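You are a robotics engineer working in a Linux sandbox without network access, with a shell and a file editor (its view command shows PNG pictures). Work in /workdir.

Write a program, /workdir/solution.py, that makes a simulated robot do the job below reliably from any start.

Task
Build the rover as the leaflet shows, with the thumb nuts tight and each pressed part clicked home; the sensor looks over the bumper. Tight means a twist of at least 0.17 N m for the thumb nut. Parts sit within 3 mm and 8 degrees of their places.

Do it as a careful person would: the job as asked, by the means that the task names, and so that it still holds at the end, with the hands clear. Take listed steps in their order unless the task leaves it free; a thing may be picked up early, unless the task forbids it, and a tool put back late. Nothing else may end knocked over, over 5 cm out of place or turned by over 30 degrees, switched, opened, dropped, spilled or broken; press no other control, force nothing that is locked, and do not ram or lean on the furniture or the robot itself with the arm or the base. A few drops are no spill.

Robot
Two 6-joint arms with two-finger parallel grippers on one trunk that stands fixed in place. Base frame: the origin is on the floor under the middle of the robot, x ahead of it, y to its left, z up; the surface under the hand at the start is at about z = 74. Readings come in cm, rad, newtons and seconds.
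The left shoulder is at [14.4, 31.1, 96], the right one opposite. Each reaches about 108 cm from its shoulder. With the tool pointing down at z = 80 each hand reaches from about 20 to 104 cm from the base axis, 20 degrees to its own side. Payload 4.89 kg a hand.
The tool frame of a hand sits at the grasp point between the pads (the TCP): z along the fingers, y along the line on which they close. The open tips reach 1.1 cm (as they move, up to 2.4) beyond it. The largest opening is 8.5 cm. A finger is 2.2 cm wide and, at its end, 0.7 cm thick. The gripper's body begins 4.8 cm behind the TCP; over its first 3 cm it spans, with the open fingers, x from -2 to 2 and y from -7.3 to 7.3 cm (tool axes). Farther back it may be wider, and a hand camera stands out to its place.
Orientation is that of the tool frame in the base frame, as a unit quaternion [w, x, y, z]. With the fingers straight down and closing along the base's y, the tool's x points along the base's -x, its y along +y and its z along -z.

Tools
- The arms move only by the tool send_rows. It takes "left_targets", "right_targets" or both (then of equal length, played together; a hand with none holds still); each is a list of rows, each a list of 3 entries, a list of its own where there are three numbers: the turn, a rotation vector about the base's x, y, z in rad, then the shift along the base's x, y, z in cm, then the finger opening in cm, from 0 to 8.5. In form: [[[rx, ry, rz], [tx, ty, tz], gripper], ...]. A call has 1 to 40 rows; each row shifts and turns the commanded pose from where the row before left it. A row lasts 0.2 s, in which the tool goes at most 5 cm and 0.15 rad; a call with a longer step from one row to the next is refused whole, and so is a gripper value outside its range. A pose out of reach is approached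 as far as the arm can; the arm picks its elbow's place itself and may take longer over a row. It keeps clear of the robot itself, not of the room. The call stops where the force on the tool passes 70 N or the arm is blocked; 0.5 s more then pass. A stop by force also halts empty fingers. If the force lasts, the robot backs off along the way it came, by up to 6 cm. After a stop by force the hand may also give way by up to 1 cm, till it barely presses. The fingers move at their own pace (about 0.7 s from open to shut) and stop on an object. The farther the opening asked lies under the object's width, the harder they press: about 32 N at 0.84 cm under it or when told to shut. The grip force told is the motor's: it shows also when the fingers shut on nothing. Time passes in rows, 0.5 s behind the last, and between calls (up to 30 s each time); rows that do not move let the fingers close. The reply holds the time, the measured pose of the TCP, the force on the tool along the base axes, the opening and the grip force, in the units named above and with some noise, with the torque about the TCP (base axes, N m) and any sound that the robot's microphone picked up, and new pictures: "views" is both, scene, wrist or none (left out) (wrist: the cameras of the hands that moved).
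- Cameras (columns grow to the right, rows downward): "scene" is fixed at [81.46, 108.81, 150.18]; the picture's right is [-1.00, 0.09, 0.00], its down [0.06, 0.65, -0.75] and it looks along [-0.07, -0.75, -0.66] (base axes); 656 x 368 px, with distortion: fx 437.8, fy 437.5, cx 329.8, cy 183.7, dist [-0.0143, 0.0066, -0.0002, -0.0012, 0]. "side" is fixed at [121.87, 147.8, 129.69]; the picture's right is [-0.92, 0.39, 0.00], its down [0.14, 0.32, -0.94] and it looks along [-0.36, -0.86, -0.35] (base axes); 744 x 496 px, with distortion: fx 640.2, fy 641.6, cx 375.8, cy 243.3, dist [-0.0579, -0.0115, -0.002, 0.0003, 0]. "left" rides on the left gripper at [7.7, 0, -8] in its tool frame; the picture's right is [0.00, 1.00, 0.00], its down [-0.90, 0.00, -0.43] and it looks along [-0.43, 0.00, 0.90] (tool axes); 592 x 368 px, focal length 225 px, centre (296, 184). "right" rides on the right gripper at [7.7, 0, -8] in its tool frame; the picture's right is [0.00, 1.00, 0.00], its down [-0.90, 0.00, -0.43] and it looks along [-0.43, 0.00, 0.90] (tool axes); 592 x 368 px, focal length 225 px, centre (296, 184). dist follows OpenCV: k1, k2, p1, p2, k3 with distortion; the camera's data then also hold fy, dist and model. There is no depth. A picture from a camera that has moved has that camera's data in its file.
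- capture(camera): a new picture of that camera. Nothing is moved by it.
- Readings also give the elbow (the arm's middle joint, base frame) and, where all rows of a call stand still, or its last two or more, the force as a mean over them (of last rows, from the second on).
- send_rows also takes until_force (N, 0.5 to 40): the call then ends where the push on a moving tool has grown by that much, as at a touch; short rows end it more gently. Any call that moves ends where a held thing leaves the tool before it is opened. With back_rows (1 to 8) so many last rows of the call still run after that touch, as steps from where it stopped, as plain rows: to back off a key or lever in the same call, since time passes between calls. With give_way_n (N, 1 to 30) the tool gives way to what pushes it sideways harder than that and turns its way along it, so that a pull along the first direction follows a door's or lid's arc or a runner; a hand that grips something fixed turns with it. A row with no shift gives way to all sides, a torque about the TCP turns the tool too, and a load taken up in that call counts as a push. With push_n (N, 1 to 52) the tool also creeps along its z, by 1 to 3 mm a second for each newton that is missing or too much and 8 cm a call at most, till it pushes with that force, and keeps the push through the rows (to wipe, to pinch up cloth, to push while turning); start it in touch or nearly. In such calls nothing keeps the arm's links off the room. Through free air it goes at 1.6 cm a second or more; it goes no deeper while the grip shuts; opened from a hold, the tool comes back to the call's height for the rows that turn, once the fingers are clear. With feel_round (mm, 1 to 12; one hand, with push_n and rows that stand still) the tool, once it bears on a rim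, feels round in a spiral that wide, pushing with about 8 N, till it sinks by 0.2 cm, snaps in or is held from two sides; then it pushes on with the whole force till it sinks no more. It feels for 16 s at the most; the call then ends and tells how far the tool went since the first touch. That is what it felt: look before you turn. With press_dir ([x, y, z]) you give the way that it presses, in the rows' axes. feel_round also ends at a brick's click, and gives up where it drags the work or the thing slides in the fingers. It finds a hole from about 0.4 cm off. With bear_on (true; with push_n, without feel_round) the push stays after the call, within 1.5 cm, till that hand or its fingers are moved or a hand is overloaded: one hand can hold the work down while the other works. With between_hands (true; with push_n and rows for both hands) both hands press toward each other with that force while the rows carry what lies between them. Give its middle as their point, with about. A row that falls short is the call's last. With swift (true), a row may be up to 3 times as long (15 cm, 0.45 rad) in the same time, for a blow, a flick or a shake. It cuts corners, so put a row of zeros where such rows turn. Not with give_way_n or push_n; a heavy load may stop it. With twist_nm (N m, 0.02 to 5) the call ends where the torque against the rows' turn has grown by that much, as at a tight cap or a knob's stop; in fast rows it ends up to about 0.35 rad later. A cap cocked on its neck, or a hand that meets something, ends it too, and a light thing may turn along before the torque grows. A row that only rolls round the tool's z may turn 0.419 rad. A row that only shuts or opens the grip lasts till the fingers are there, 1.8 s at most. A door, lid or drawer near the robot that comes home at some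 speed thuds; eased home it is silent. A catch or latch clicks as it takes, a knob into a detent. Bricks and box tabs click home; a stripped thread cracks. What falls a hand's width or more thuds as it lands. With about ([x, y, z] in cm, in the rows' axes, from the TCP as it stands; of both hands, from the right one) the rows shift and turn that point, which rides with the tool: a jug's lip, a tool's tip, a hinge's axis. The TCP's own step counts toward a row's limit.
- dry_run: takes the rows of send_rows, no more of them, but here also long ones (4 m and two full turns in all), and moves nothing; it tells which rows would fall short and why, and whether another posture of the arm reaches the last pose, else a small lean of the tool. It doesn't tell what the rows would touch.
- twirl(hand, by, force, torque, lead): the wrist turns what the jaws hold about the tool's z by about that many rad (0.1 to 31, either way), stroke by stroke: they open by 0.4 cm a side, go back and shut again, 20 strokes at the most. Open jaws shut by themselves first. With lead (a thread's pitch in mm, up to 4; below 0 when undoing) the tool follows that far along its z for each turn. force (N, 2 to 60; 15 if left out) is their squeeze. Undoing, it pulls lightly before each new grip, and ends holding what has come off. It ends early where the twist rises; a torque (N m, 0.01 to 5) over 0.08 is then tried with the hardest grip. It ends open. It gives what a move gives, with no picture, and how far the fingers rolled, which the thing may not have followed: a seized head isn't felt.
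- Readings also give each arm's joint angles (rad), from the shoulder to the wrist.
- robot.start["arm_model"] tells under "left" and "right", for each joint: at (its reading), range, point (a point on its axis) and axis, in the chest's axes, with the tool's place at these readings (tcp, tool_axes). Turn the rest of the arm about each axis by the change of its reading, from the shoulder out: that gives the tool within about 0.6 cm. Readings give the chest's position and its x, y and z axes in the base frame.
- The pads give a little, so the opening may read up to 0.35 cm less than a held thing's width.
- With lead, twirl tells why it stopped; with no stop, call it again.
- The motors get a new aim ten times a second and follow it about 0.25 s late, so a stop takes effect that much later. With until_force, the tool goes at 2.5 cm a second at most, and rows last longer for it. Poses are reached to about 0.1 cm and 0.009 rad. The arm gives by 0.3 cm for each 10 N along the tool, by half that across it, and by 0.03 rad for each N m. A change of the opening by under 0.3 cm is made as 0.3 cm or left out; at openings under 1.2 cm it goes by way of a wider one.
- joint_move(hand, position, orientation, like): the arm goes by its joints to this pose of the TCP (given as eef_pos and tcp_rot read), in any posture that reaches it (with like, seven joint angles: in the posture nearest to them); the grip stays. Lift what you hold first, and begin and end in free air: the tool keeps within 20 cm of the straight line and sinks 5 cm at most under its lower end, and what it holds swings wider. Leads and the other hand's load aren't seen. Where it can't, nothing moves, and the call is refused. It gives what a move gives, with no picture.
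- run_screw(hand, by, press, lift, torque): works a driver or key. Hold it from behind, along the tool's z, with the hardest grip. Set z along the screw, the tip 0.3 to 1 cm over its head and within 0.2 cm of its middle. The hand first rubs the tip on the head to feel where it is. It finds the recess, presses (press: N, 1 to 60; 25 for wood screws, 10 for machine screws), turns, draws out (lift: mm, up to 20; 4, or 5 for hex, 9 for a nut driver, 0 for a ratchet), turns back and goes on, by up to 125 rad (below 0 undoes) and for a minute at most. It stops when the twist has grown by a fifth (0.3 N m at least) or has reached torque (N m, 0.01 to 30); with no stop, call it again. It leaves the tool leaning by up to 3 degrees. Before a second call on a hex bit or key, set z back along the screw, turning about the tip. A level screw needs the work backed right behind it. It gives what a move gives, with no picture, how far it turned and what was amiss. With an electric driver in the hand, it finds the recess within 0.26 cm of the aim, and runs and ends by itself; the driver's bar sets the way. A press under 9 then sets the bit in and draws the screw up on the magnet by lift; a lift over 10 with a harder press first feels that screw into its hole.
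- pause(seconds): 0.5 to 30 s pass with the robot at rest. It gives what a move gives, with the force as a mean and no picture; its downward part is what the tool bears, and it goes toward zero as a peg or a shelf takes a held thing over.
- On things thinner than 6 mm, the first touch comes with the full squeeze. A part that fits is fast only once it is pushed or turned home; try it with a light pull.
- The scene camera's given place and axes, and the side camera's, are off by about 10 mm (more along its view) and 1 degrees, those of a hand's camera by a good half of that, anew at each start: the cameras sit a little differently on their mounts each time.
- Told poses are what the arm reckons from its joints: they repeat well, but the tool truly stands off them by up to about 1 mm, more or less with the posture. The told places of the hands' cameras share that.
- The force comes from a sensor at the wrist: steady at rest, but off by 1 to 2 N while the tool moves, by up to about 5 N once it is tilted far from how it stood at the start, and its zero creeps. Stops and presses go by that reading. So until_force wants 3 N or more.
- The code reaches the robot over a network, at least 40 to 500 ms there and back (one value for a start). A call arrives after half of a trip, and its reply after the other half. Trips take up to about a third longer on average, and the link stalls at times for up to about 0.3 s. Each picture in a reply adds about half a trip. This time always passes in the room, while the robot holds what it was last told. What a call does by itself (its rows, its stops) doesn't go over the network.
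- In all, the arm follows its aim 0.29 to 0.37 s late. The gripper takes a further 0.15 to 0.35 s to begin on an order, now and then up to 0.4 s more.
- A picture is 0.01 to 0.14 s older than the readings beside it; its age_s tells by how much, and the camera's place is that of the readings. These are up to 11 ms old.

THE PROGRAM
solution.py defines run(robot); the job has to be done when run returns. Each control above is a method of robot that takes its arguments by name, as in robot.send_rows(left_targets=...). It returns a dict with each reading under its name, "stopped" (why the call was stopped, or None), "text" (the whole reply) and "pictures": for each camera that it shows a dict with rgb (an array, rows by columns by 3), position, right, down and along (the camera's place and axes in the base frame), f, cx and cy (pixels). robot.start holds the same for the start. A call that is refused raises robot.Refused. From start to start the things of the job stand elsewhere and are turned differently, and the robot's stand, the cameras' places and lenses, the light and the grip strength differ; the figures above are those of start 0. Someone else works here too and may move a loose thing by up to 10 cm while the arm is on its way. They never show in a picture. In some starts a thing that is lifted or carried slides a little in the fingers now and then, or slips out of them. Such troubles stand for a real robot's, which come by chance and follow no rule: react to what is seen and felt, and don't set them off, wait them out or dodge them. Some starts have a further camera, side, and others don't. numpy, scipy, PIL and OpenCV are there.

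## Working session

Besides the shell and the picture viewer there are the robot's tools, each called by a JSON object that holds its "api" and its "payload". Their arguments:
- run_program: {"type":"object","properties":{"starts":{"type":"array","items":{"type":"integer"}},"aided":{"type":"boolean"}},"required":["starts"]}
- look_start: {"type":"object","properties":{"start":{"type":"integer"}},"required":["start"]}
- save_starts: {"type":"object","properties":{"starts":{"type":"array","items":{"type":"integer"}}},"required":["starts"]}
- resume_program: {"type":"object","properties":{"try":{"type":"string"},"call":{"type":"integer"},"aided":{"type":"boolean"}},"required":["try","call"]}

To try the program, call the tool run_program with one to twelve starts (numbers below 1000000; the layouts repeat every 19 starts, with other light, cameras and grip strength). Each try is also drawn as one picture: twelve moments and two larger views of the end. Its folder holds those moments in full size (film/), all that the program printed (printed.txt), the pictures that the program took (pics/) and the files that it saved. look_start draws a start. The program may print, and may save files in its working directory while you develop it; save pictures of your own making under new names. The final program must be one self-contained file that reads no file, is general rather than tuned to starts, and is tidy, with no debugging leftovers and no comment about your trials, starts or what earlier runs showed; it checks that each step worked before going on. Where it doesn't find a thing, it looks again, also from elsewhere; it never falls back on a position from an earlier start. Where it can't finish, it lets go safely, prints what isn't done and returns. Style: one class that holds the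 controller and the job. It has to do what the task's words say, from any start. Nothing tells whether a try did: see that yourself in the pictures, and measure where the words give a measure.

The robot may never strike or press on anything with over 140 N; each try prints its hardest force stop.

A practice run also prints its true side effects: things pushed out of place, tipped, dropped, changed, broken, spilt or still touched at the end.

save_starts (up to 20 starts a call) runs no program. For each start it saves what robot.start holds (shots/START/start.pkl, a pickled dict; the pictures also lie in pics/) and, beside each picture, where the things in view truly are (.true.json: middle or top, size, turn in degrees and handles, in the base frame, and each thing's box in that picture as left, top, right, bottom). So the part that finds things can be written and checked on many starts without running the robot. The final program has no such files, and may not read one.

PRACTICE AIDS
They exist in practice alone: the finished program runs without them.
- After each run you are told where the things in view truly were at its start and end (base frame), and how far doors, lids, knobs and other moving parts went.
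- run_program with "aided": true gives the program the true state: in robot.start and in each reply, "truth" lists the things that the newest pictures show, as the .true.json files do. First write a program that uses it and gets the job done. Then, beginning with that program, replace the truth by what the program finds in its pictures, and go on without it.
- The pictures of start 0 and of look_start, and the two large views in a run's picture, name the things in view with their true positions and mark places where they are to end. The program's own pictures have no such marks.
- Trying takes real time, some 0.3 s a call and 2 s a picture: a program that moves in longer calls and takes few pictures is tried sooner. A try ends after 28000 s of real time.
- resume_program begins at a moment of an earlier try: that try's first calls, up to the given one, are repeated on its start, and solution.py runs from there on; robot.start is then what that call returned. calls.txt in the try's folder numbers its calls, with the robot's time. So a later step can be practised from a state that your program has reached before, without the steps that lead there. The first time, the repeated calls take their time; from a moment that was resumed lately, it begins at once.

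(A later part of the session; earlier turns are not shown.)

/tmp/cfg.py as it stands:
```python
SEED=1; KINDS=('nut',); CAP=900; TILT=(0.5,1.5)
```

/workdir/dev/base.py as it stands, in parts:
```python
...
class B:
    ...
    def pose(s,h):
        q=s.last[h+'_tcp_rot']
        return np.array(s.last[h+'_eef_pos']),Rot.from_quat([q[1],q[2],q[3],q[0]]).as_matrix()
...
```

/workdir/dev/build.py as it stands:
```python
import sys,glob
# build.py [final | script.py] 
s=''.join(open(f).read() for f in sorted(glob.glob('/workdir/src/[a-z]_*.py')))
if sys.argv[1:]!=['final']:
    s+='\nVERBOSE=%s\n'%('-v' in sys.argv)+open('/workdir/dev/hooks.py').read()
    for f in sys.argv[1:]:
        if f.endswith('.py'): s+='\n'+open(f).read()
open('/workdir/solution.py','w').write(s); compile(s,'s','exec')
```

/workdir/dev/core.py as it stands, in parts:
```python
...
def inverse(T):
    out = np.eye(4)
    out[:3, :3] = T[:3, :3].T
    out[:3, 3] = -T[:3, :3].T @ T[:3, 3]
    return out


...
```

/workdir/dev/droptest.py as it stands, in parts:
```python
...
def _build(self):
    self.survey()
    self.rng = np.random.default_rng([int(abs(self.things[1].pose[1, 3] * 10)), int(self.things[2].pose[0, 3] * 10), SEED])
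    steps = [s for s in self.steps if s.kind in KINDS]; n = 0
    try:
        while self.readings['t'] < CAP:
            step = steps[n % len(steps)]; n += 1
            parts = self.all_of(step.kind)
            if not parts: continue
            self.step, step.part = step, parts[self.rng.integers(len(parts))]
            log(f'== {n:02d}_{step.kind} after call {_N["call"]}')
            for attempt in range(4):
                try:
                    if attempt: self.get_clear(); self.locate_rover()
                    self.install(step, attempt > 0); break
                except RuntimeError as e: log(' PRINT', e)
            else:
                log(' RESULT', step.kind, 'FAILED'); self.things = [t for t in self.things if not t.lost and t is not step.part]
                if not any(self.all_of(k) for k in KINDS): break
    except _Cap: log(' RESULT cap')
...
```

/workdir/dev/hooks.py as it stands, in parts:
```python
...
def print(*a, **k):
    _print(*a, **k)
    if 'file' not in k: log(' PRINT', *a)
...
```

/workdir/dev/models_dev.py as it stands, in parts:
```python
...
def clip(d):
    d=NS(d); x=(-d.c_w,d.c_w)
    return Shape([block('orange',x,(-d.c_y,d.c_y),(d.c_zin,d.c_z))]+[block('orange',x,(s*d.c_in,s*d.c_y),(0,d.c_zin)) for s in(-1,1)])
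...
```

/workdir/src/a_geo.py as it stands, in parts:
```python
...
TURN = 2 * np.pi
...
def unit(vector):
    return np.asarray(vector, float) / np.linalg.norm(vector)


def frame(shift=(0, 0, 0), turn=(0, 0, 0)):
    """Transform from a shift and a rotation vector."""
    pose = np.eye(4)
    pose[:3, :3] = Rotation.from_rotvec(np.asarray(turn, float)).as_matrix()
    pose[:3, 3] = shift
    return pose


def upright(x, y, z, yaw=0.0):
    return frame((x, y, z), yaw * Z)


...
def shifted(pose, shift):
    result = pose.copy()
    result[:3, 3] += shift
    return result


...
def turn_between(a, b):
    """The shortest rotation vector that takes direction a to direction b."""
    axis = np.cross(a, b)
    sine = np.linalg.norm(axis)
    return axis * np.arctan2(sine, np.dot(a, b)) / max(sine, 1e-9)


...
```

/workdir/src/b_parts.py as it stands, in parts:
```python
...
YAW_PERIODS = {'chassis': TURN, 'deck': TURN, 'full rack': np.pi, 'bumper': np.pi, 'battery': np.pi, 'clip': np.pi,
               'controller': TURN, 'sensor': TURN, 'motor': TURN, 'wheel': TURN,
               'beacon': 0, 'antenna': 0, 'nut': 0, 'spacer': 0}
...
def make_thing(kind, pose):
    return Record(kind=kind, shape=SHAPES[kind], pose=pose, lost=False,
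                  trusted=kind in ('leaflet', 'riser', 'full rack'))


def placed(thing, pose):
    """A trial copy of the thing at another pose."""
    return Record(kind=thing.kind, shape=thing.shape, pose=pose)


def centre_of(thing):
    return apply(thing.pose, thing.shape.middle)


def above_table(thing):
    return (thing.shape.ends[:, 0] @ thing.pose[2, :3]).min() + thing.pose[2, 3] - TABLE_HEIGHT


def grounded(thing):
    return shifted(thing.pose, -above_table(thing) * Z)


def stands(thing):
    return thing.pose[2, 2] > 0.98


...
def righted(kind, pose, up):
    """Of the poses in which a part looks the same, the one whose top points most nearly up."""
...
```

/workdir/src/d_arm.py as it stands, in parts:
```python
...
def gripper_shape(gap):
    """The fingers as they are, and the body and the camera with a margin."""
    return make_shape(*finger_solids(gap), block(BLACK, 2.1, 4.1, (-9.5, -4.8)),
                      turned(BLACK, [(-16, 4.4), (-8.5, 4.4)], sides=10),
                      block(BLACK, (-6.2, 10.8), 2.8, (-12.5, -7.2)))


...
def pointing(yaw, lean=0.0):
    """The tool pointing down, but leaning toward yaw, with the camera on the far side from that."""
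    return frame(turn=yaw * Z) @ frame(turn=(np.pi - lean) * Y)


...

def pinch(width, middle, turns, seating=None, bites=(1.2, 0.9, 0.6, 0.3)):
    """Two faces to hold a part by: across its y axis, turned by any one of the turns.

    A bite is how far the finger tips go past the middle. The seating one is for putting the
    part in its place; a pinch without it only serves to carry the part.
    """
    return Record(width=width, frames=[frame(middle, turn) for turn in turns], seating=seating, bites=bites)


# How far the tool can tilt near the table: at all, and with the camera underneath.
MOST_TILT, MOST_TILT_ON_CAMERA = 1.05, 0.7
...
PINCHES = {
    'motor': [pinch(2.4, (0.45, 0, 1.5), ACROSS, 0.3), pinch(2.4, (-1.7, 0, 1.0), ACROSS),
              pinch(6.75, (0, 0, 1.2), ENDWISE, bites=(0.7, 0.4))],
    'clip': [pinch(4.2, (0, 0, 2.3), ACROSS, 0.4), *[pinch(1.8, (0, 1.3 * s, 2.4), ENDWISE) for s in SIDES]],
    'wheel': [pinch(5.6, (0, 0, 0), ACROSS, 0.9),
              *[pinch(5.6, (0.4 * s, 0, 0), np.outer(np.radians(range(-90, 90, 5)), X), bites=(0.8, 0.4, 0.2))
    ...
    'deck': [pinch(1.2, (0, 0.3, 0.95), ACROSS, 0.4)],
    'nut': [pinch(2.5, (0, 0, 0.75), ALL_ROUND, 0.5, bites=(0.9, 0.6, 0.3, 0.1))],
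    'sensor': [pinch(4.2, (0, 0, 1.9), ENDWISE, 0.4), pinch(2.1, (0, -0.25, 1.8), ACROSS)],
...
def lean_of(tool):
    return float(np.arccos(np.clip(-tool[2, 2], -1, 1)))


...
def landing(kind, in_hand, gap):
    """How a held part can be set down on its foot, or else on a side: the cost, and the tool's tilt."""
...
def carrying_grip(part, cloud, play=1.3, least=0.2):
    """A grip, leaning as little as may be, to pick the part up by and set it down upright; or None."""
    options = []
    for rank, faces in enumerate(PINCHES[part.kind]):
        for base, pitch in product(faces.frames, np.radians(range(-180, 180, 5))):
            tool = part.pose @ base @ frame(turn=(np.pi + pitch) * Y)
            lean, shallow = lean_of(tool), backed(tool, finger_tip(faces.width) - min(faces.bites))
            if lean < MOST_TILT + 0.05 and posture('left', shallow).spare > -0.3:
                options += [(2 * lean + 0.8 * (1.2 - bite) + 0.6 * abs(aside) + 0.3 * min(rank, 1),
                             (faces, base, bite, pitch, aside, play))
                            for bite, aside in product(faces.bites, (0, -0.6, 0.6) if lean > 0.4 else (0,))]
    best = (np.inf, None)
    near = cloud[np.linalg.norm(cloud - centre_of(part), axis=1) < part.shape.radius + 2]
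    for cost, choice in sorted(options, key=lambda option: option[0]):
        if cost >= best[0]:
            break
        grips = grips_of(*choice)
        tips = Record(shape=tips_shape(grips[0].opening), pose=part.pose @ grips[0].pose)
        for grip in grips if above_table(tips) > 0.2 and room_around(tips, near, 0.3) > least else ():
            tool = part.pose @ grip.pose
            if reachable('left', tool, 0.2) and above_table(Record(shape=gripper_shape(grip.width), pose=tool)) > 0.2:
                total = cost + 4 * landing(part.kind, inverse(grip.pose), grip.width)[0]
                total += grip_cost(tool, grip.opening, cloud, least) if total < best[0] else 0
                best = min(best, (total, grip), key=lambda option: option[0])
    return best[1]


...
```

```bash
cd /workdir; for s in 100 102 104; do echo "--- $s"; grep -E "^==|INJECT|FOUND|RESULT|SETDOWN|PRINT| pick |DRAG" runs/031_start$s/log.txt | grep -v "slipped out" | sed -E 's/ spare.*//; s/cpu.*//; s/  +/ /g; s/([0-9]\.[0-9])[0-9]/\1/g' | cut -c1-120 | head -42; done
```

```text
--- 100
== 01_nut after call 18
 pick nut at [49.0 14.6 74. ] up1.0 w2.5 lean0
 INJECT nut at [62.1 24.4 83.0] tilt 0.5 speed 6
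 FOUND nut [62.6 25.9 74.6 ] up[-0. 0. 1.] like0.7 TRUE [62.7, 26.0, 74.6] tilt 0
 pick nut at [62.6 25.9 74. ] up1.0 w2.5 lean0
 RESULT nut held #57 TRUE [62.7, 26.0, 77.6] tilt 1
 SETDOWN nut [67.9 31.4 74.6 ] lost False lean 0
== 02_nut after call 64
 pick nut at [67.9 31.4 74. ] up1.0 w2.5 lean0
 INJECT nut at [68.6 31.6 84.4] tilt 0.5 speed 10
 FOUND nut [70.2 30.4 74.6 ] up[0. 0. 1.] like0.7 TRUE [70.3, 30.5, 74.6] tilt 0
 pick nut at [70.2 30.4 74. ] up1.0 w2.5 lean0
 RESULT nut held #105 TRUE [70.2, 30.5, 77.6] tilt 1
 SETDOWN nut [67.8 31.4 74.6 ] lost False lean 1
== 03_nut after call 112
 pick nut at [52.8 18.4 74. ] up1.0 w2.5 lean0
 INJECT nut at [66.7 21.7 83.6] tilt 0.7 speed 9
 FOUND nut [62.0 23.9 74.6 ] up[ 0. 0. -1.] like0.7 TRUE [62.0, 23.9, 74.6] tilt 180
 pick nut at [62.0 23.9 75.2 ] up-1.0 w2.5 lean0
 SETDOWN nut [85.9 16.2 74.6 ] lost True lean 0
 FOUND nut [85.9 16.2 74.6 ] up[ 0. 0. -1.] like0.7 TRUE [85.9, 16.3, 74.6] tilt 180
 pick nut at [85.9 16.2 75.2 ] up-1.0 w2.5 lean0
 SETDOWN nut [85.9 16.3 74.6 ] lost True lean 0
 FOUND nut [85.8 16.3 74.6 ] up[ 0. 0. -1.] like0.7 TRUE [85.9, 16.4, 74.6] tilt 180
 pick nut at [85.8 16.3 75.2 ] up-1.0 w2.5 lean0
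 SETDOWN nut [85.9 16.2 74.6 ] lost True lean 0
 FOUND nut [85.9 16.3 74.6 ] up[ 0. -0. -1.] like0.7 
 pick nut at [85.9 16.3 75.2 ] up-1.0 w2.5 lean0
 SETDOWN nut [85.9 16.3 74.6 ] lost True lean 0
 FOUND nut [85.8 16.3 74.6 ] up[ 0. -0. -1.] like0.7 TRUE [85.9, 16.4, 74.6] tilt 180
 pick nut at [85.8 16.3 75.2 ] up-1.0 w2.5 lean0
 SETDOWN nut [86.0 16.3 74.6 ] lost True lean 0
 FOUND nut [85.9 16.2 74.6 ] up[ 0. -0. -1.] like0.7 TRUE [86.0, 16.3, 74.6] tilt 180
 pick nut at [85.9 16.2 75.2 ] up-1.0 w2.5 lean0
 SETDOWN nut [85.9 16.4 74.6 ] lost True lean 0
 FOUND nut [85.9 16.4 74.6 ] up[ 0. 0. -1.] like0.7 TRUE [85.9, 16.4, 74.6] tilt 180
 pick nut at [85.9 16.4 75.2 ] up-1.0 w2.5 lean0
 SETDOWN nut [85.9 16.3 74.6 ] lost True lean 1
 FOUND nut [85.9 16.3 74.6 ] up[ 0. -0. -1.] like0.7 
 pick nut at [85.9 16.3 75.2 ] up-1.0 w2.5 lean0
 SETDOWN nut [85.9 16.3 74.6 ] lost True lean 0
 FOUND nut [85.9 16.3 74.6 ] up[ 0. -0. -1.] like0.7 TRUE [85.9, 16.4, 74.6] tilt 180
--- 102
== 01_nut after call 18
 pick nut at [47.5 -0.7 74. ] up1.0 w2.5 lean0
 INJECT nut at [64.7 17.7 81.9] tilt 1.1 speed 2
 FOUND nut [59.8 22.8 74.6 ] up[ 0. 0. -1.] like0.9 TRUE [59.8, 22.9, 74.6] tilt 180
 pick nut at [59.8 22.8 75.2 ] up-1.0 w2.5 lean0
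 SETDOWN nut [64.8 28.4 74.6 ] lost True lean 0
 FOUND nut [64.9 28.3 74.6 ] up[-0. -0. -1.] like0.9 TRUE [64.9, 28.5, 74.6] tilt 180
 pick nut at [64.9 28.3 75.2 ] up-1.0 w2.5 lean0
 FOUND nut [58.9 23.0 74.6 ] up[ 0. 0. -1.] like0.9 TRUE [58.9, 23.2, 74.6] tilt 180
 pick nut at [58.9 23.0 75.2 ] up-1.0 w2.5 lean0
 SETDOWN nut [64.8 28.3 74.6 ] lost True lean 0
 FOUND nut [64.9 28.3 74.6 ] up[ 0. -0. -1.] like0.9 TRUE [64.9, 28.4, 74.6] tilt 180
 pick nut at [64.9 28.3 75.2 ] up-1.0 w2.5 lean0
 SETDOWN nut [64.7 28.3 74.6 ] lost True lean 0
 FOUND nut [64.8 28.3 74.6 ] up[ 0. 0. -1.] like0.9 
 pick nut at [64.8 28.3 75.2 ] up-1.0 w2.5 lean0
 SETDOWN nut [64.8 28.3 74.6 ] lost True lean 0
 FOUND nut [64.8 28.3 74.6 ] up[ 0. 0. -1.] like0.9 
 pick nut at [64.8 28.3 75.2 ] up-1.0 w2.5 lean0
 SETDOWN nut [64.8 28.4 74.6 ] lost True lean 0
 FOUND nut [64.8 28.3 74.6 ] up[-0. -0. -1.] like0.9 TRUE [64.8, 28.5, 74.6] tilt 180
 pick nut at [64.8 28.3 75.2 ] up-1.0 w2.5 lean0
 SETDOWN nut [64.8 28.4 74.6 ] lost True lean 0
 FOUND nut [64.8 28.4 74.6 ] up[ 0. -0. -1.] like0.9 TRUE [64.8, 28.5, 74.6] tilt 180
 pick nut at [64.8 28.4 75.2 ] up-1.0 w2.5 lean0
 SETDOWN nut [64.9 28.4 74.6 ] lost True lean 0
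 FOUND nut [64.9 28.4 74.6 ] up[ 0. 0. -1.] like0.9 TRUE [64.9, 28.5, 74.6] tilt 180
 pick nut at [64.9 28.4 75.2 ] up-1.0 w2.5 lean0
 SETDOWN nut [64.9 28.4 74.6 ] lost True lean 1
 FOUND nut [64.9 28.4 74.6 ] up[ 0. 0. -1.] like0.9 TRUE [64.9, 28.5, 74.6] tilt 180
 pick nut at [64.9 28.4 75.2 ] up-1.0 w2.5 lean0
 SETDOWN nut [64.8 28.3 74.6 ] lost True lean 0
 PRINT the nut could not be taken up
 FOUND nut [64.8 28.3 74.6 ] up[ 0. 0. -1.] like0.9 TRUE [64.8, 28.4, 74.6] tilt 180
 pick nut at [64.8 28.3 75.2 ] up-1.0 w2.5 lean0
 SETDOWN nut [64.8 28.4 74.6] lost True lean 0
 FOUND nut [64.8 28.3 74.6 ] up[-0. 0. -1.] like0.9 TRUE [64.8, 28.4, 74.6] tilt 180
 pick nut at [64.8 28.3 75.2 ] up-1.0 w2.5 lean0
 SETDOWN nut [64.8 28.4 74.6 ] lost True lean 0
 FOUND nut [64.9 28.4 74.6 ] up[ 0. -0. -1.] like0.9 TRUE [64.9, 28.5, 74.6] tilt 180
 pick nut at [64.9 28.4 75.2 ] up-1.0 w2.5 lean0
 SETDOWN nut [64.8 28.4 74.6 ] lost True lean 0
--- 104
== 01_nut after call 20
 pick nut at [51.1 18.4 74. ] up1.0 w2.5 lean0
 INJECT nut at [67.5 25.8 81.4 ] tilt 0.6 speed 1
 FOUND nut [70.7 24.2 74.6 ] up[-0. -0. -1.] like0.8 TRUE [70.8, 24.2, 74.6] tilt 180
 pick nut at [70.7 24.2 75.2 ] up-1.0 w2.5 lean0
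 SETDOWN nut [70.8 37.5 74.6 ] lost True lean 0
 FOUND nut [70.7 37.5 74.6 ] up[ 0. 0. -1.] like0.8 TRUE [70.8, 37.5, 74.6] tilt 180
 pick nut at [70.7 37.5 75.2 ] up-1.0 w2.5 lean0
 SETDOWN nut [70.8 37.4 74.6 ] lost True lean 0
 FOUND nut [70.7 37.4 74.6 ] up[ 0. -0. -1.] like0.8 TRUE [70.8, 37.5, 74.6] tilt 180
 pick nut at [70.7 37.4 75.2 ] up-1.0 w2.5 lean0
 SETDOWN nut [70.8 37.4 74.6 ] lost True lean 1
 FOUND nut [70.6 37.4 74.6 ] up[-0. 0. -1.] like0.8 TRUE [70.8, 37.4, 74.6] tilt 180
 pick nut at [70.6 37.4 75.2 ] up-1.0 w2.5 lean0
 SETDOWN nut [70.8 37.5 74.6 ] lost True lean 1
 FOUND nut [70.8 37.5 74.6 ] up[ 0. 0. -1.] like0.8 TRUE [70.9, 37.5, 74.6] tilt 180
 pick nut at [70.8 37.5 75.2 ] up-1.0 w2.5 lean0
 SETDOWN nut [70.7 37.4 74.6 ] lost True lean 0
 FOUND nut [70.6 37.4 74.6 ] up[-0. 0. -1.] like0.9 
 pick nut at [70.6 37.4 75.2 ] up-1.0 w2.5 lean0
 SETDOWN nut [70.8 37.5 74.6 ] lost True lean 0
 FOUND nut [70.7 37.5 74.6 ] up[-0. -0. -1.] like0.8 TRUE [70.8, 37.5, 74.6] tilt 180
 pick nut at [70.7 37.5 75.2 ] up-1.0 w2.5 lean0
 SETDOWN nut [70.9 37.3 74.6 ] lost True lean 0
 FOUND nut [70.7 37.4 74.6 ] up[ 0. -0. -1.] like0.8 
 pick nut at [70.7 37.4 75.2 ] up-1.0 w2.5 lean0
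 SETDOWN nut [70.9 37.4 74.6 ] lost True lean 0
 FOUND nut [70.8 37.5 74.6 ] up[ 0. -0. -1.] like0.8 TRUE [70.9, 37.5, 74.6] tilt 180
 pick nut at [70.8 37.5 75.2 ] up-1.0 w2.5 lean0
 SETDOWN nut [70.9 37.4 74.6 ] lost True lean 1
 FOUND nut [70.8 37.4 74.6 ] up[ 0. 0. -1.] like0.8 TRUE [70.9, 37.4, 74.6] tilt 180
 pick nut at [70.8 37.4 75.2 ] up-1.0 w2.5 lean0
 SETDOWN nut [70.8 37.4 74.6 ] lost True lean 0
 PRINT the nut could not be taken up
 FOUND nut [70.7 37.5 74.6 ] up[-0. -0. -1.] like0.8 
 pick nut at [70.7 37.5 75.2 ] up-1.0 w2.5 lean0
 SETDOWN nut [70.8 37.4 74.6 ] lost True lean 0
 FOUND nut [70.7 37.4 74.6 ] up[-0. 0. -1.] like0.8 TRUE [70.8, 37.4, 74.6] tilt 180
 pick nut at [70.7 37.4 75.2 ] up-1.0 w2.5 lean0
 SETDOWN nut [70.8 37.4 74.6 ] lost True lean 0
 FOUND nut [70.6 37.4 74.6 ] up[ 0. 0. -1.] like0.8 
 pick nut at [70.6 37.4 75.2 ] up-1.0 w2.5 lean0
```

```bash
cd /workdir && sed -n 1,25p dev/lib.py; cat > dev/chain.py <<'E'
# offline: can each part be got upright from each resting face?
import sys,os,time; sys.path.insert(0,'/workdir/dev'); os.environ['PARTS']='a b c d'
from lib import *
rng=np.random.default_rng(0); cloud=np.array([[0,0,0.]])
FACES={'flip':np.pi*X,'+y':TURN/4*X,'-y':-TURN/4*X,'+x':-TURN/4*Y,'-x':TURN/4*Y}
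for kind in sys.argv[1:] or PINCHES:
  for name,turn in FACES.items():
    if YAW_PERIODS[kind]==0 and name not in('flip','+x'): continue
    res=[]
    for place in ((60,22),(74,30),(92,46)):
        p=make_thing(kind,upright(*place,76,rng.uniform(0,TURN))@frame(turn=turn)); p.pose=righted(kind,p.pose,Z); p.pose=grounded(p); path=''
        for k in range(5):
            if stands(p): path+='ok'; break
            g=carrying_grip(p,cloud)
            if g is None: path+='NOGRIP'; break
            ih=inverse(g.pose); c,tilt=landing(kind,ih,g.width)
            tool=shifted(pointing(rng.uniform(0,TURN))@frame(turn=tilt),[72,30,80]); q=placed(p,righted(kind,tool@ih,Z))
            fall=above_table(q)-above_table(Record(shape=gripper_shape(g.width),pose=tool))
            up=q.pose[2,:3]/np.ptp(q.shape.corners,axis=0); i=np.abs(up).argmax(); ax=np.sign(up[i])*q.pose[:3,i]
            if kind=='wheel' and i: ax=unit(q.pose[:3,1:3]@q.pose[2,1:3])
            off=np.degrees(np.arccos(np.clip(ax[2],-1,1)))
            path+=f'[{np.degrees(lean_of(p.pose@g.pose)):.0f}>{np.degrees(np.linalg.norm(tilt)):.0f} f{max(fall,0):.1f} o{off:.0f}]'
            q.pose=frame(centre_of(q),turn_between(ax,Z))@frame(-centre_of(q))@q.pose; p.pose=righted(kind,grounded(q),Z)
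        else: path='LOOP '+path[:40]
        res.append(path)
    print(kind,name,' | '.join(res),flush=True)
E
export OMP_NUM_THREADS=1; time python3 dev/chain.py
```

```text
import glob,pickle,sys,time,json,os
def src(*names): return ''.join(open(f).read() for n in names for f in sorted(glob.glob(f'/workdir/src/{n}*.py')))
exec(compile(src(*os.environ.get('PARTS','a b c d e').split()),'src','exec'))
np.set_printoptions(precision=3,suppress=True,linewidth=170)
def load(run,pat='*'): return [pickle.load(open(f,'rb')) for f in sorted(glob.glob(f'/workdir/runs/{run}/snap{pat}.pkl'))]
def overlay(view,things,others=(),box=None,sc=3,gamma=.75):
    es=[e for e in (expected_edges(view,t,list(things)+list(others)) for t in things) if len(e.points)]
    if box is None: box=(0,0,*view.size)
    elif isinstance(box,int):
        p=es[0].pixels; lo=np.maximum(p.min(0)-box,0).astype(int); hi=(p.max(0)+box).astype(int); box=(*lo,*hi)
    im=np.clip(view.rgb[box[1]:box[3],box[0]:box[2],::-1],0,255); im=(255*(im/255)**gamma).astype(np.uint8)
    if sc>20: sc=sc/max(im.shape[:2])
    im=cv2.resize(im,None,fx=sc,fy=sc,interpolation=cv2.INTER_CUBIC)
    for e in es:
        search_edges(e,2); w=(e.score*np.exp(-.5*(e.place/.8)**2)).max(1)
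        for p,k in zip(e.pixels,w):
            cv2.circle(im,tuple((((p-box[:2]+.5)*sc-.5)*16).astype(int)),14,(0,255,0) if k>.2 else (0,0,255),-1,cv2.LINE_AA,4)
    return im
def tile(ims,cols,path='/tmp/a.png'):
    h=max(i.shape[0] for i in ims); w=max(i.shape[1] for i in ims)
    ims=[cv2.copyMakeBorder(i,0,h-i.shape[0],0,w-i.shape[1],0) for i in ims]
    while len(ims)%cols: ims.append(np.zeros_like(ims[0]))
    cv2.imwrite(path,np.vstack([np.hstack(ims[i:i+cols]) for i in range(0,len(ims),cols)]))
KIND={'rover chassis':'chassis','gear motor':'motor','rover battery':'battery','spacer':'spacer','rover deck':'deck','motor clip':'clip','rover wheel':'wheel','bumper':'bumper','thumb nut':'nut'}
def true_things(truth):
motor flip ok | ok | ok
motor +y ok | ok | ok
motor -y ok | ok | ok
motor +x [30>60 f0.1 o0]ok | [30>60 f0.1 o0]ok | [30>60 f0.1 o0]ok
motor -x [30>60 f0.1 o0]ok | [30>60 f0.1 o0]ok | [30>60 f0.1 o0]ok
clip flip [25>60 f0.0 o5][30>60 f0.0 o0]ok | [25>60 f0.0 o5][30>60 f0.0 o0]ok | [25>60 f0.0 o5][30>60 f0.0 o0]ok
clip +y [30>60 f0.0 o0]ok | [30>60 f0.0 o0]ok | [30>60 f0.0 o0]ok
clip -y [30>60 f0.0 o0]ok | [30>60 f0.0 o0]ok | [20>60 f0.0 o10]ok
clip +x [30>60 f0.0 o0]ok | [30>60 f0.0 o0]ok | [30>60 f0.0 o0]ok
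clip -x [50>40 f0.0 o0]ok | [30>60 f0.0 o0]ok | [10>60 f0.0 o20]ok
wheel flip ok | ok | ok
wheel +y ok | ok | ok
wheel -y ok | ok | ok
wheel +x [30>60 f0.0 o0]ok | [30>60 f0.0 o0]ok | [30>60 f0.0 o0]ok
wheel -x [30>60 f0.0 o0]ok | [30>60 f0.0 o0]ok | [30>60 f0.0 o0]ok
bumper flip [30>60 f0.0 o0][30>60 f0.0 o0]ok | [30>60 f0.0 o0][40>40 f0.0 o10]ok | [30>60 f0.0 o0][45>40 f0.0 o5]ok
bumper +y [10>60 f0.0 o30]ok | [10>60 f0.0 o30]ok | [10>60 f0.0 o30]ok
bumper -y [10>60 f0.0 o30]ok | [10>60 f0.0 o30]ok | [10>60 f0.0 o30]ok
bumper +x [30>60 f0.0 o0]ok | [30>60 f0.0 o0]ok | [5>60 f0.0 o25]ok
bumper -x [30>60 f0.0 o0]ok | [30>60 f0.0 o0]ok | [30>60 f0.0 o0]ok
battery flip [30>60 f0.0 o0][30>60 f0.0 o0]ok | [30>60 f0.0 o0][30>60 f0.0 o0]ok | [30>60 f0.0 o0][45>40 f0.0 o5]ok
battery +y [30>60 f0.0 o0]ok | [30>60 f0.0 o0]ok | [15>60 f0.0 o15]ok
battery -y [30>60 f0.0 o0]ok | [30>60 f0.0 o0]ok | [30>60 f0.0 o0]ok
battery +x [30>60 f0.0 o0]ok | [45>40 f0.0 o5]ok | [0>0 f0.0 o0][30>60 f0.0 o0]ok
battery -x [30>60 f0.0 o0]ok | [40>40 f0.0 o10]ok | [30>60 f0.0 o0]ok
spacer flip ok | ok | ok
spacer +x [30>60 f0.0 o0]ok | [30>60 f0.0 o0]ok | [30>60 f0.0 o0]ok
deck flip LOOP [0>0 f0.0 o0][0>0 f0.0 o0][0>0 f0.0 o0][ | LOOP [0>0 f0.0 o0][0>0 f0.0 o0][0>0 f0.0 o0][ | LOOP [0>0 f0.0 o0][0>0 f0.0 o0][0>0 f0.0 o0][
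deck +y NOGRIP | NOGRIP | NOGRIP
deck -y NOGRIP | NOGRIP | NOGRIP
deck +x [30>60 f0.0 o0]ok | [30>60 f0.0 o0]ok | [30>60 f0.0 o0]ok
deck -x [30>60 f0.0 o0]ok | [30>60 f0.0 o0]ok | [15>60 f0.0 o15]ok
nut flip LOOP [0>0 f0.0 o0][0>0 f0.0 o0][0>0 f0.0 o0][ | LOOP [0>0 f0.0 o0][0>0 f0.0 o0][0>0 f0.0 o0][ | LOOP [0>0 f0.0 o0][0>0 f0.0 o0][0>0 f0.0 o0][
nut +x [50>40 f0.0 o0]ok | [30>60 f0.0 o0]ok | [30>60 f0.0 o0]ok
sensor flip [30>60 f0.0 o0][30>60 f0.0 o0]ok | [30>60 f0.0 o0][30>60 f0.0 o0]ok | [30>60 f0.0 o0][30>60 f0.0 o0]ok
sensor +y [30>60 f0.0 o0]ok | [30>60 f0.0 o0]ok | [30>60 f0.0 o0]ok
sensor -y [30>60 f0.0 o0]ok | [30>60 f0.0 o0]ok | [5>60 f0.0 o25]ok
sensor +x [50>40 f0.0 o0]ok | [30>60 f0.0 o0]ok | [30>60 f0.0 o0]ok
sensor -x [30>60 f0.0 o0]ok | [30>60 f0.0 o0]ok | [30>60 f0.0 o0]ok
controller flip [30>60 f0.0 o0][30>60 f0.0 o0]ok | [30>60 f0.0 o0][30>60 f0.0 o0]ok | [30>60 f0.0 o0][30>60 f0.0 o0]ok
controller +y [30>60 f0.0 o0]ok | [30>60 f0.0 o0]ok | [15>60 f0.0 o15]ok
controller -y [30>60 f0.0 o0]ok | [30>60 f0.0 o0]ok | [30>60 f0.0 o0]ok
controller +x [30>60 f0.0 o0]ok | [30>60 f0.0 o0]ok | [30>60 f0.0 o0]ok
controller -x [30>60 f0.0 o0]ok | [30>60 f0.0 o0]ok | [5>60 f0.0 o25]ok
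antenna flip [30>60 f0.0 o0][30>60 f0.0 o0]ok | [30>60 f0.0 o0][30>60 f0.0 o0]ok | [30>60 f0.0 o0][30>60 f0.0 o0]ok
antenna +x [30>60 f0.0 o0]ok | [30>60 f0.0 o0]ok | [0>0 f0.0 o0][30>60 f0.0 o0]ok
beacon flip [30>60 f0.0 o0][30>60 f0.0 o0]ok | [30>60 f0.0 o0][30>60 f0.0 o0]ok | [30>60 f0.0 o0][30>60 f0.0 o0]ok
beacon +x [30>60 f0.0 o0]ok | [30>60 f0.0 o0]ok | [0>0 f0.0 o0][30>60 f0.0 o0]ok
real	1m55.616s
user	1m55.199s
sys	0m0.224s
```

```bash
cd /workdir && python3 - <<'E'
p='src/d_arm.py'; s=open(p).read()
old=s[s.index("def pinch("):s.index("# How far the tool can tilt")]
new='''def pinch(width, middle, turns, seating=None, bites=(1.2, 0.9, 0.6, 0.3), aside=0.6):
    """Two faces to hold a part by: across its y axis, turned by any one of the turns.

    A bite is how far the finger tips go past the middle. The seating one is for putting the
    part in its place; a pinch without it only serves to carry the part. Leaning fingers may
    also grip so far aside, which keeps their corners off the table.
    """
    return Record(width=width, frames=[frame(middle, turn) for turn in turns], seating=seating, bites=bites,
                  asides=(0, -aside, aside))


'''
s=s.replace(old,new)
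s=s.replace("product(faces.bites, (0, -0.6, 0.6) if lean > 0.4 else (0,))","product(faces.bites, faces.asides if lean > 0.4 else (0,))")
s=s.replace("bites=(0.9, 0.6, 0.3, 0.1))],","bites=(0.9, 0.6, 0.3, 0.1), aside=0.9)],")
open(p,'w').write(s)
E
export OMP_NUM_THREADS=1; time python3 dev/chain.py nut
for s in 100 101 102 103 104 105; do grep -E "INJECT|FOUND" runs/031_start$s/log.txt | grep -A1 INJECT | grep -v '^--' | sed -E 's/  +/ /g; s/([0-9]\.[0-9])[0-9]/\1/g' | paste - - | cut -c1-170; done
```

```text
nut flip [55>35 f0.0 o0][50>40 f0.0 o0]ok | [55>35 f0.0 o0][50>40 f0.0 o0]ok | [55>35 f0.0 o0][50>40 f0.0 o0]ok
nut +x [45>45 f0.1 o0]ok | [45>45 f0.1 o0]ok | [45>45 f0.1 o0]ok
 INJECT nut at [62.1 24.4 83.0] tilt 0.5 speed 6	 FOUND nut [62.6 25.9 74.6 ] up[-0. 0. 1.] like0.7 TRUE [62.7, 26.0, 74.6] tilt 0
 INJECT nut at [68.6 31.6 84.4] tilt 0.5 speed 10	 FOUND nut [70.2 30.4 74.6 ] up[0. 0. 1.] like0.7 TRUE [70.3, 30.5, 74.6] tilt 0
 INJECT nut at [66.7 21.7 83.6] tilt 0.7 speed 9	 FOUND nut [62.0 23.9 74.6 ] up[ 0. 0. -1.] like0.7 TRUE [62.0, 23.9, 74.6] tilt 180
 INJECT nut at [65.6 24.0 85.4] tilt 0.9 speed 6	 FOUND nut [92.3 43.1 75.4] up[ 0.0 0.3 -0.9] like0.5 TRUE [52.6, 18.8, 74.6] tilt 0
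 INJECT nut at [66.3 26.8 83.5] tilt 1.0 speed 10	 FOUND nut [71.5 32.9 74.6 ] up[ 0. -0. 1.] like0.8 TRUE [71.6, 33.1, 74.6] tilt 0
 INJECT nut at [71.3 32.1 86.6] tilt 0.9 speed 5	 FOUND nut [67.4 22.3 74.6 ] up[0. 0. 1.] like0.8 TRUE [67.5, 22.4, 74.6] tilt 0
 INJECT nut at [80.9 31.2 84.2] tilt 0.9 speed 4	 FOUND nut [81.7 29.1 76.6] up[0.6 0. 0.7] like0.8 TRUE [81.8, 29.3, 76.7] tilt 42
 INJECT nut at [55.7 18.7 84.3] tilt 1.2 speed 9	 FOUND nut [51.7 25.9 74.6 ] up[-0. 0. -1.] like0.7 TRUE [51.8, 26.0, 74.6] tilt 180
 INJECT nut at [64.7 17.7 81.9] tilt 1.1 speed 2	 FOUND nut [59.8 22.8 74.6 ] up[ 0. 0. -1.] like0.9 TRUE [59.8, 22.9, 74.6] tilt 180
 INJECT nut at [68.3 26.8 84.7] tilt 0.7 speed 5	 FOUND nut [73.9 35.7 74.6 ] up[-0. -0. 1.] like0.8 TRUE [74.0, 35.7, 74.6] tilt 0
 INJECT nut at [68.1 29.9 85.5] tilt 1.1 speed 3	 FOUND nut [71.8 35.7 75.2] up[ 1. -0. 0.0] like0.6 TRUE [71.9, 35.8, 75.3] tilt 90
 INJECT nut at [48.7 9.4 83.5] tilt 0.7 speed 5	 FOUND nut [49.5 9.6 74.6 ] up[-0. 0. 1.] like0.7 TRUE [49.6, 9.6, 74.6] tilt 0
 INJECT nut at [82.8 23.4 85.6] tilt 0.7 speed 10	 FOUND nut [76.7 35.1 75.2] up[1. 0. 0.0] like0.5 TRUE [76.8, 35.1, 75.3] tilt 90
 INJECT nut at [75.7 32.7 86.5] tilt 1.1 speed 3	 FOUND nut [78.8 24.8 74.6 ] up[ 0. -0. -1.] like0.7 TRUE [78.9, 24.9, 74.6] tilt 180
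 INJECT nut at [67.5 25.8 81.4 ] tilt 0.6 speed 1	 FOUND nut [70.7 24.2 74.6 ] up[-0. -0. -1.] like0.8 TRUE [70.8, 24.2, 74.6] tilt 180
 INJECT nut at [60.1 24.0 82.3] tilt 0.5 speed 3	 FOUND nut [63.0 29.7 74.6 ] up[-0. -0. -1.] like0.7 TRUE [63.0, 29.8, 74.6] tilt 180
real	0m5.951s
user	0m5.906s
sys	0m0.044s
```

```bash
cd /workdir && python3 - <<'E'
p='dev/droptest.py'; s=open(p).read()
s=s.replace("step = steps[n % len(steps)]; n += 1","kind = KINDS[self.rng.integers(len(KINDS))]; step = next(s for s in steps if s.kind == kind); n += 1")
s=s.replace("for attempt in range(4):","for attempt in range(3):")
open(p,'w').write(s)
E
echo "SEED=2; KINDS=('nut','nut','nut','nut','controller','sensor','beacon','antenna','spacer'); CAP=1000; TILT=(0.4,1.5)" > /tmp/cfg.py; python3 dev/build.py /tmp/cfg.py dev/droptest.py
```

```text
(no output)
```

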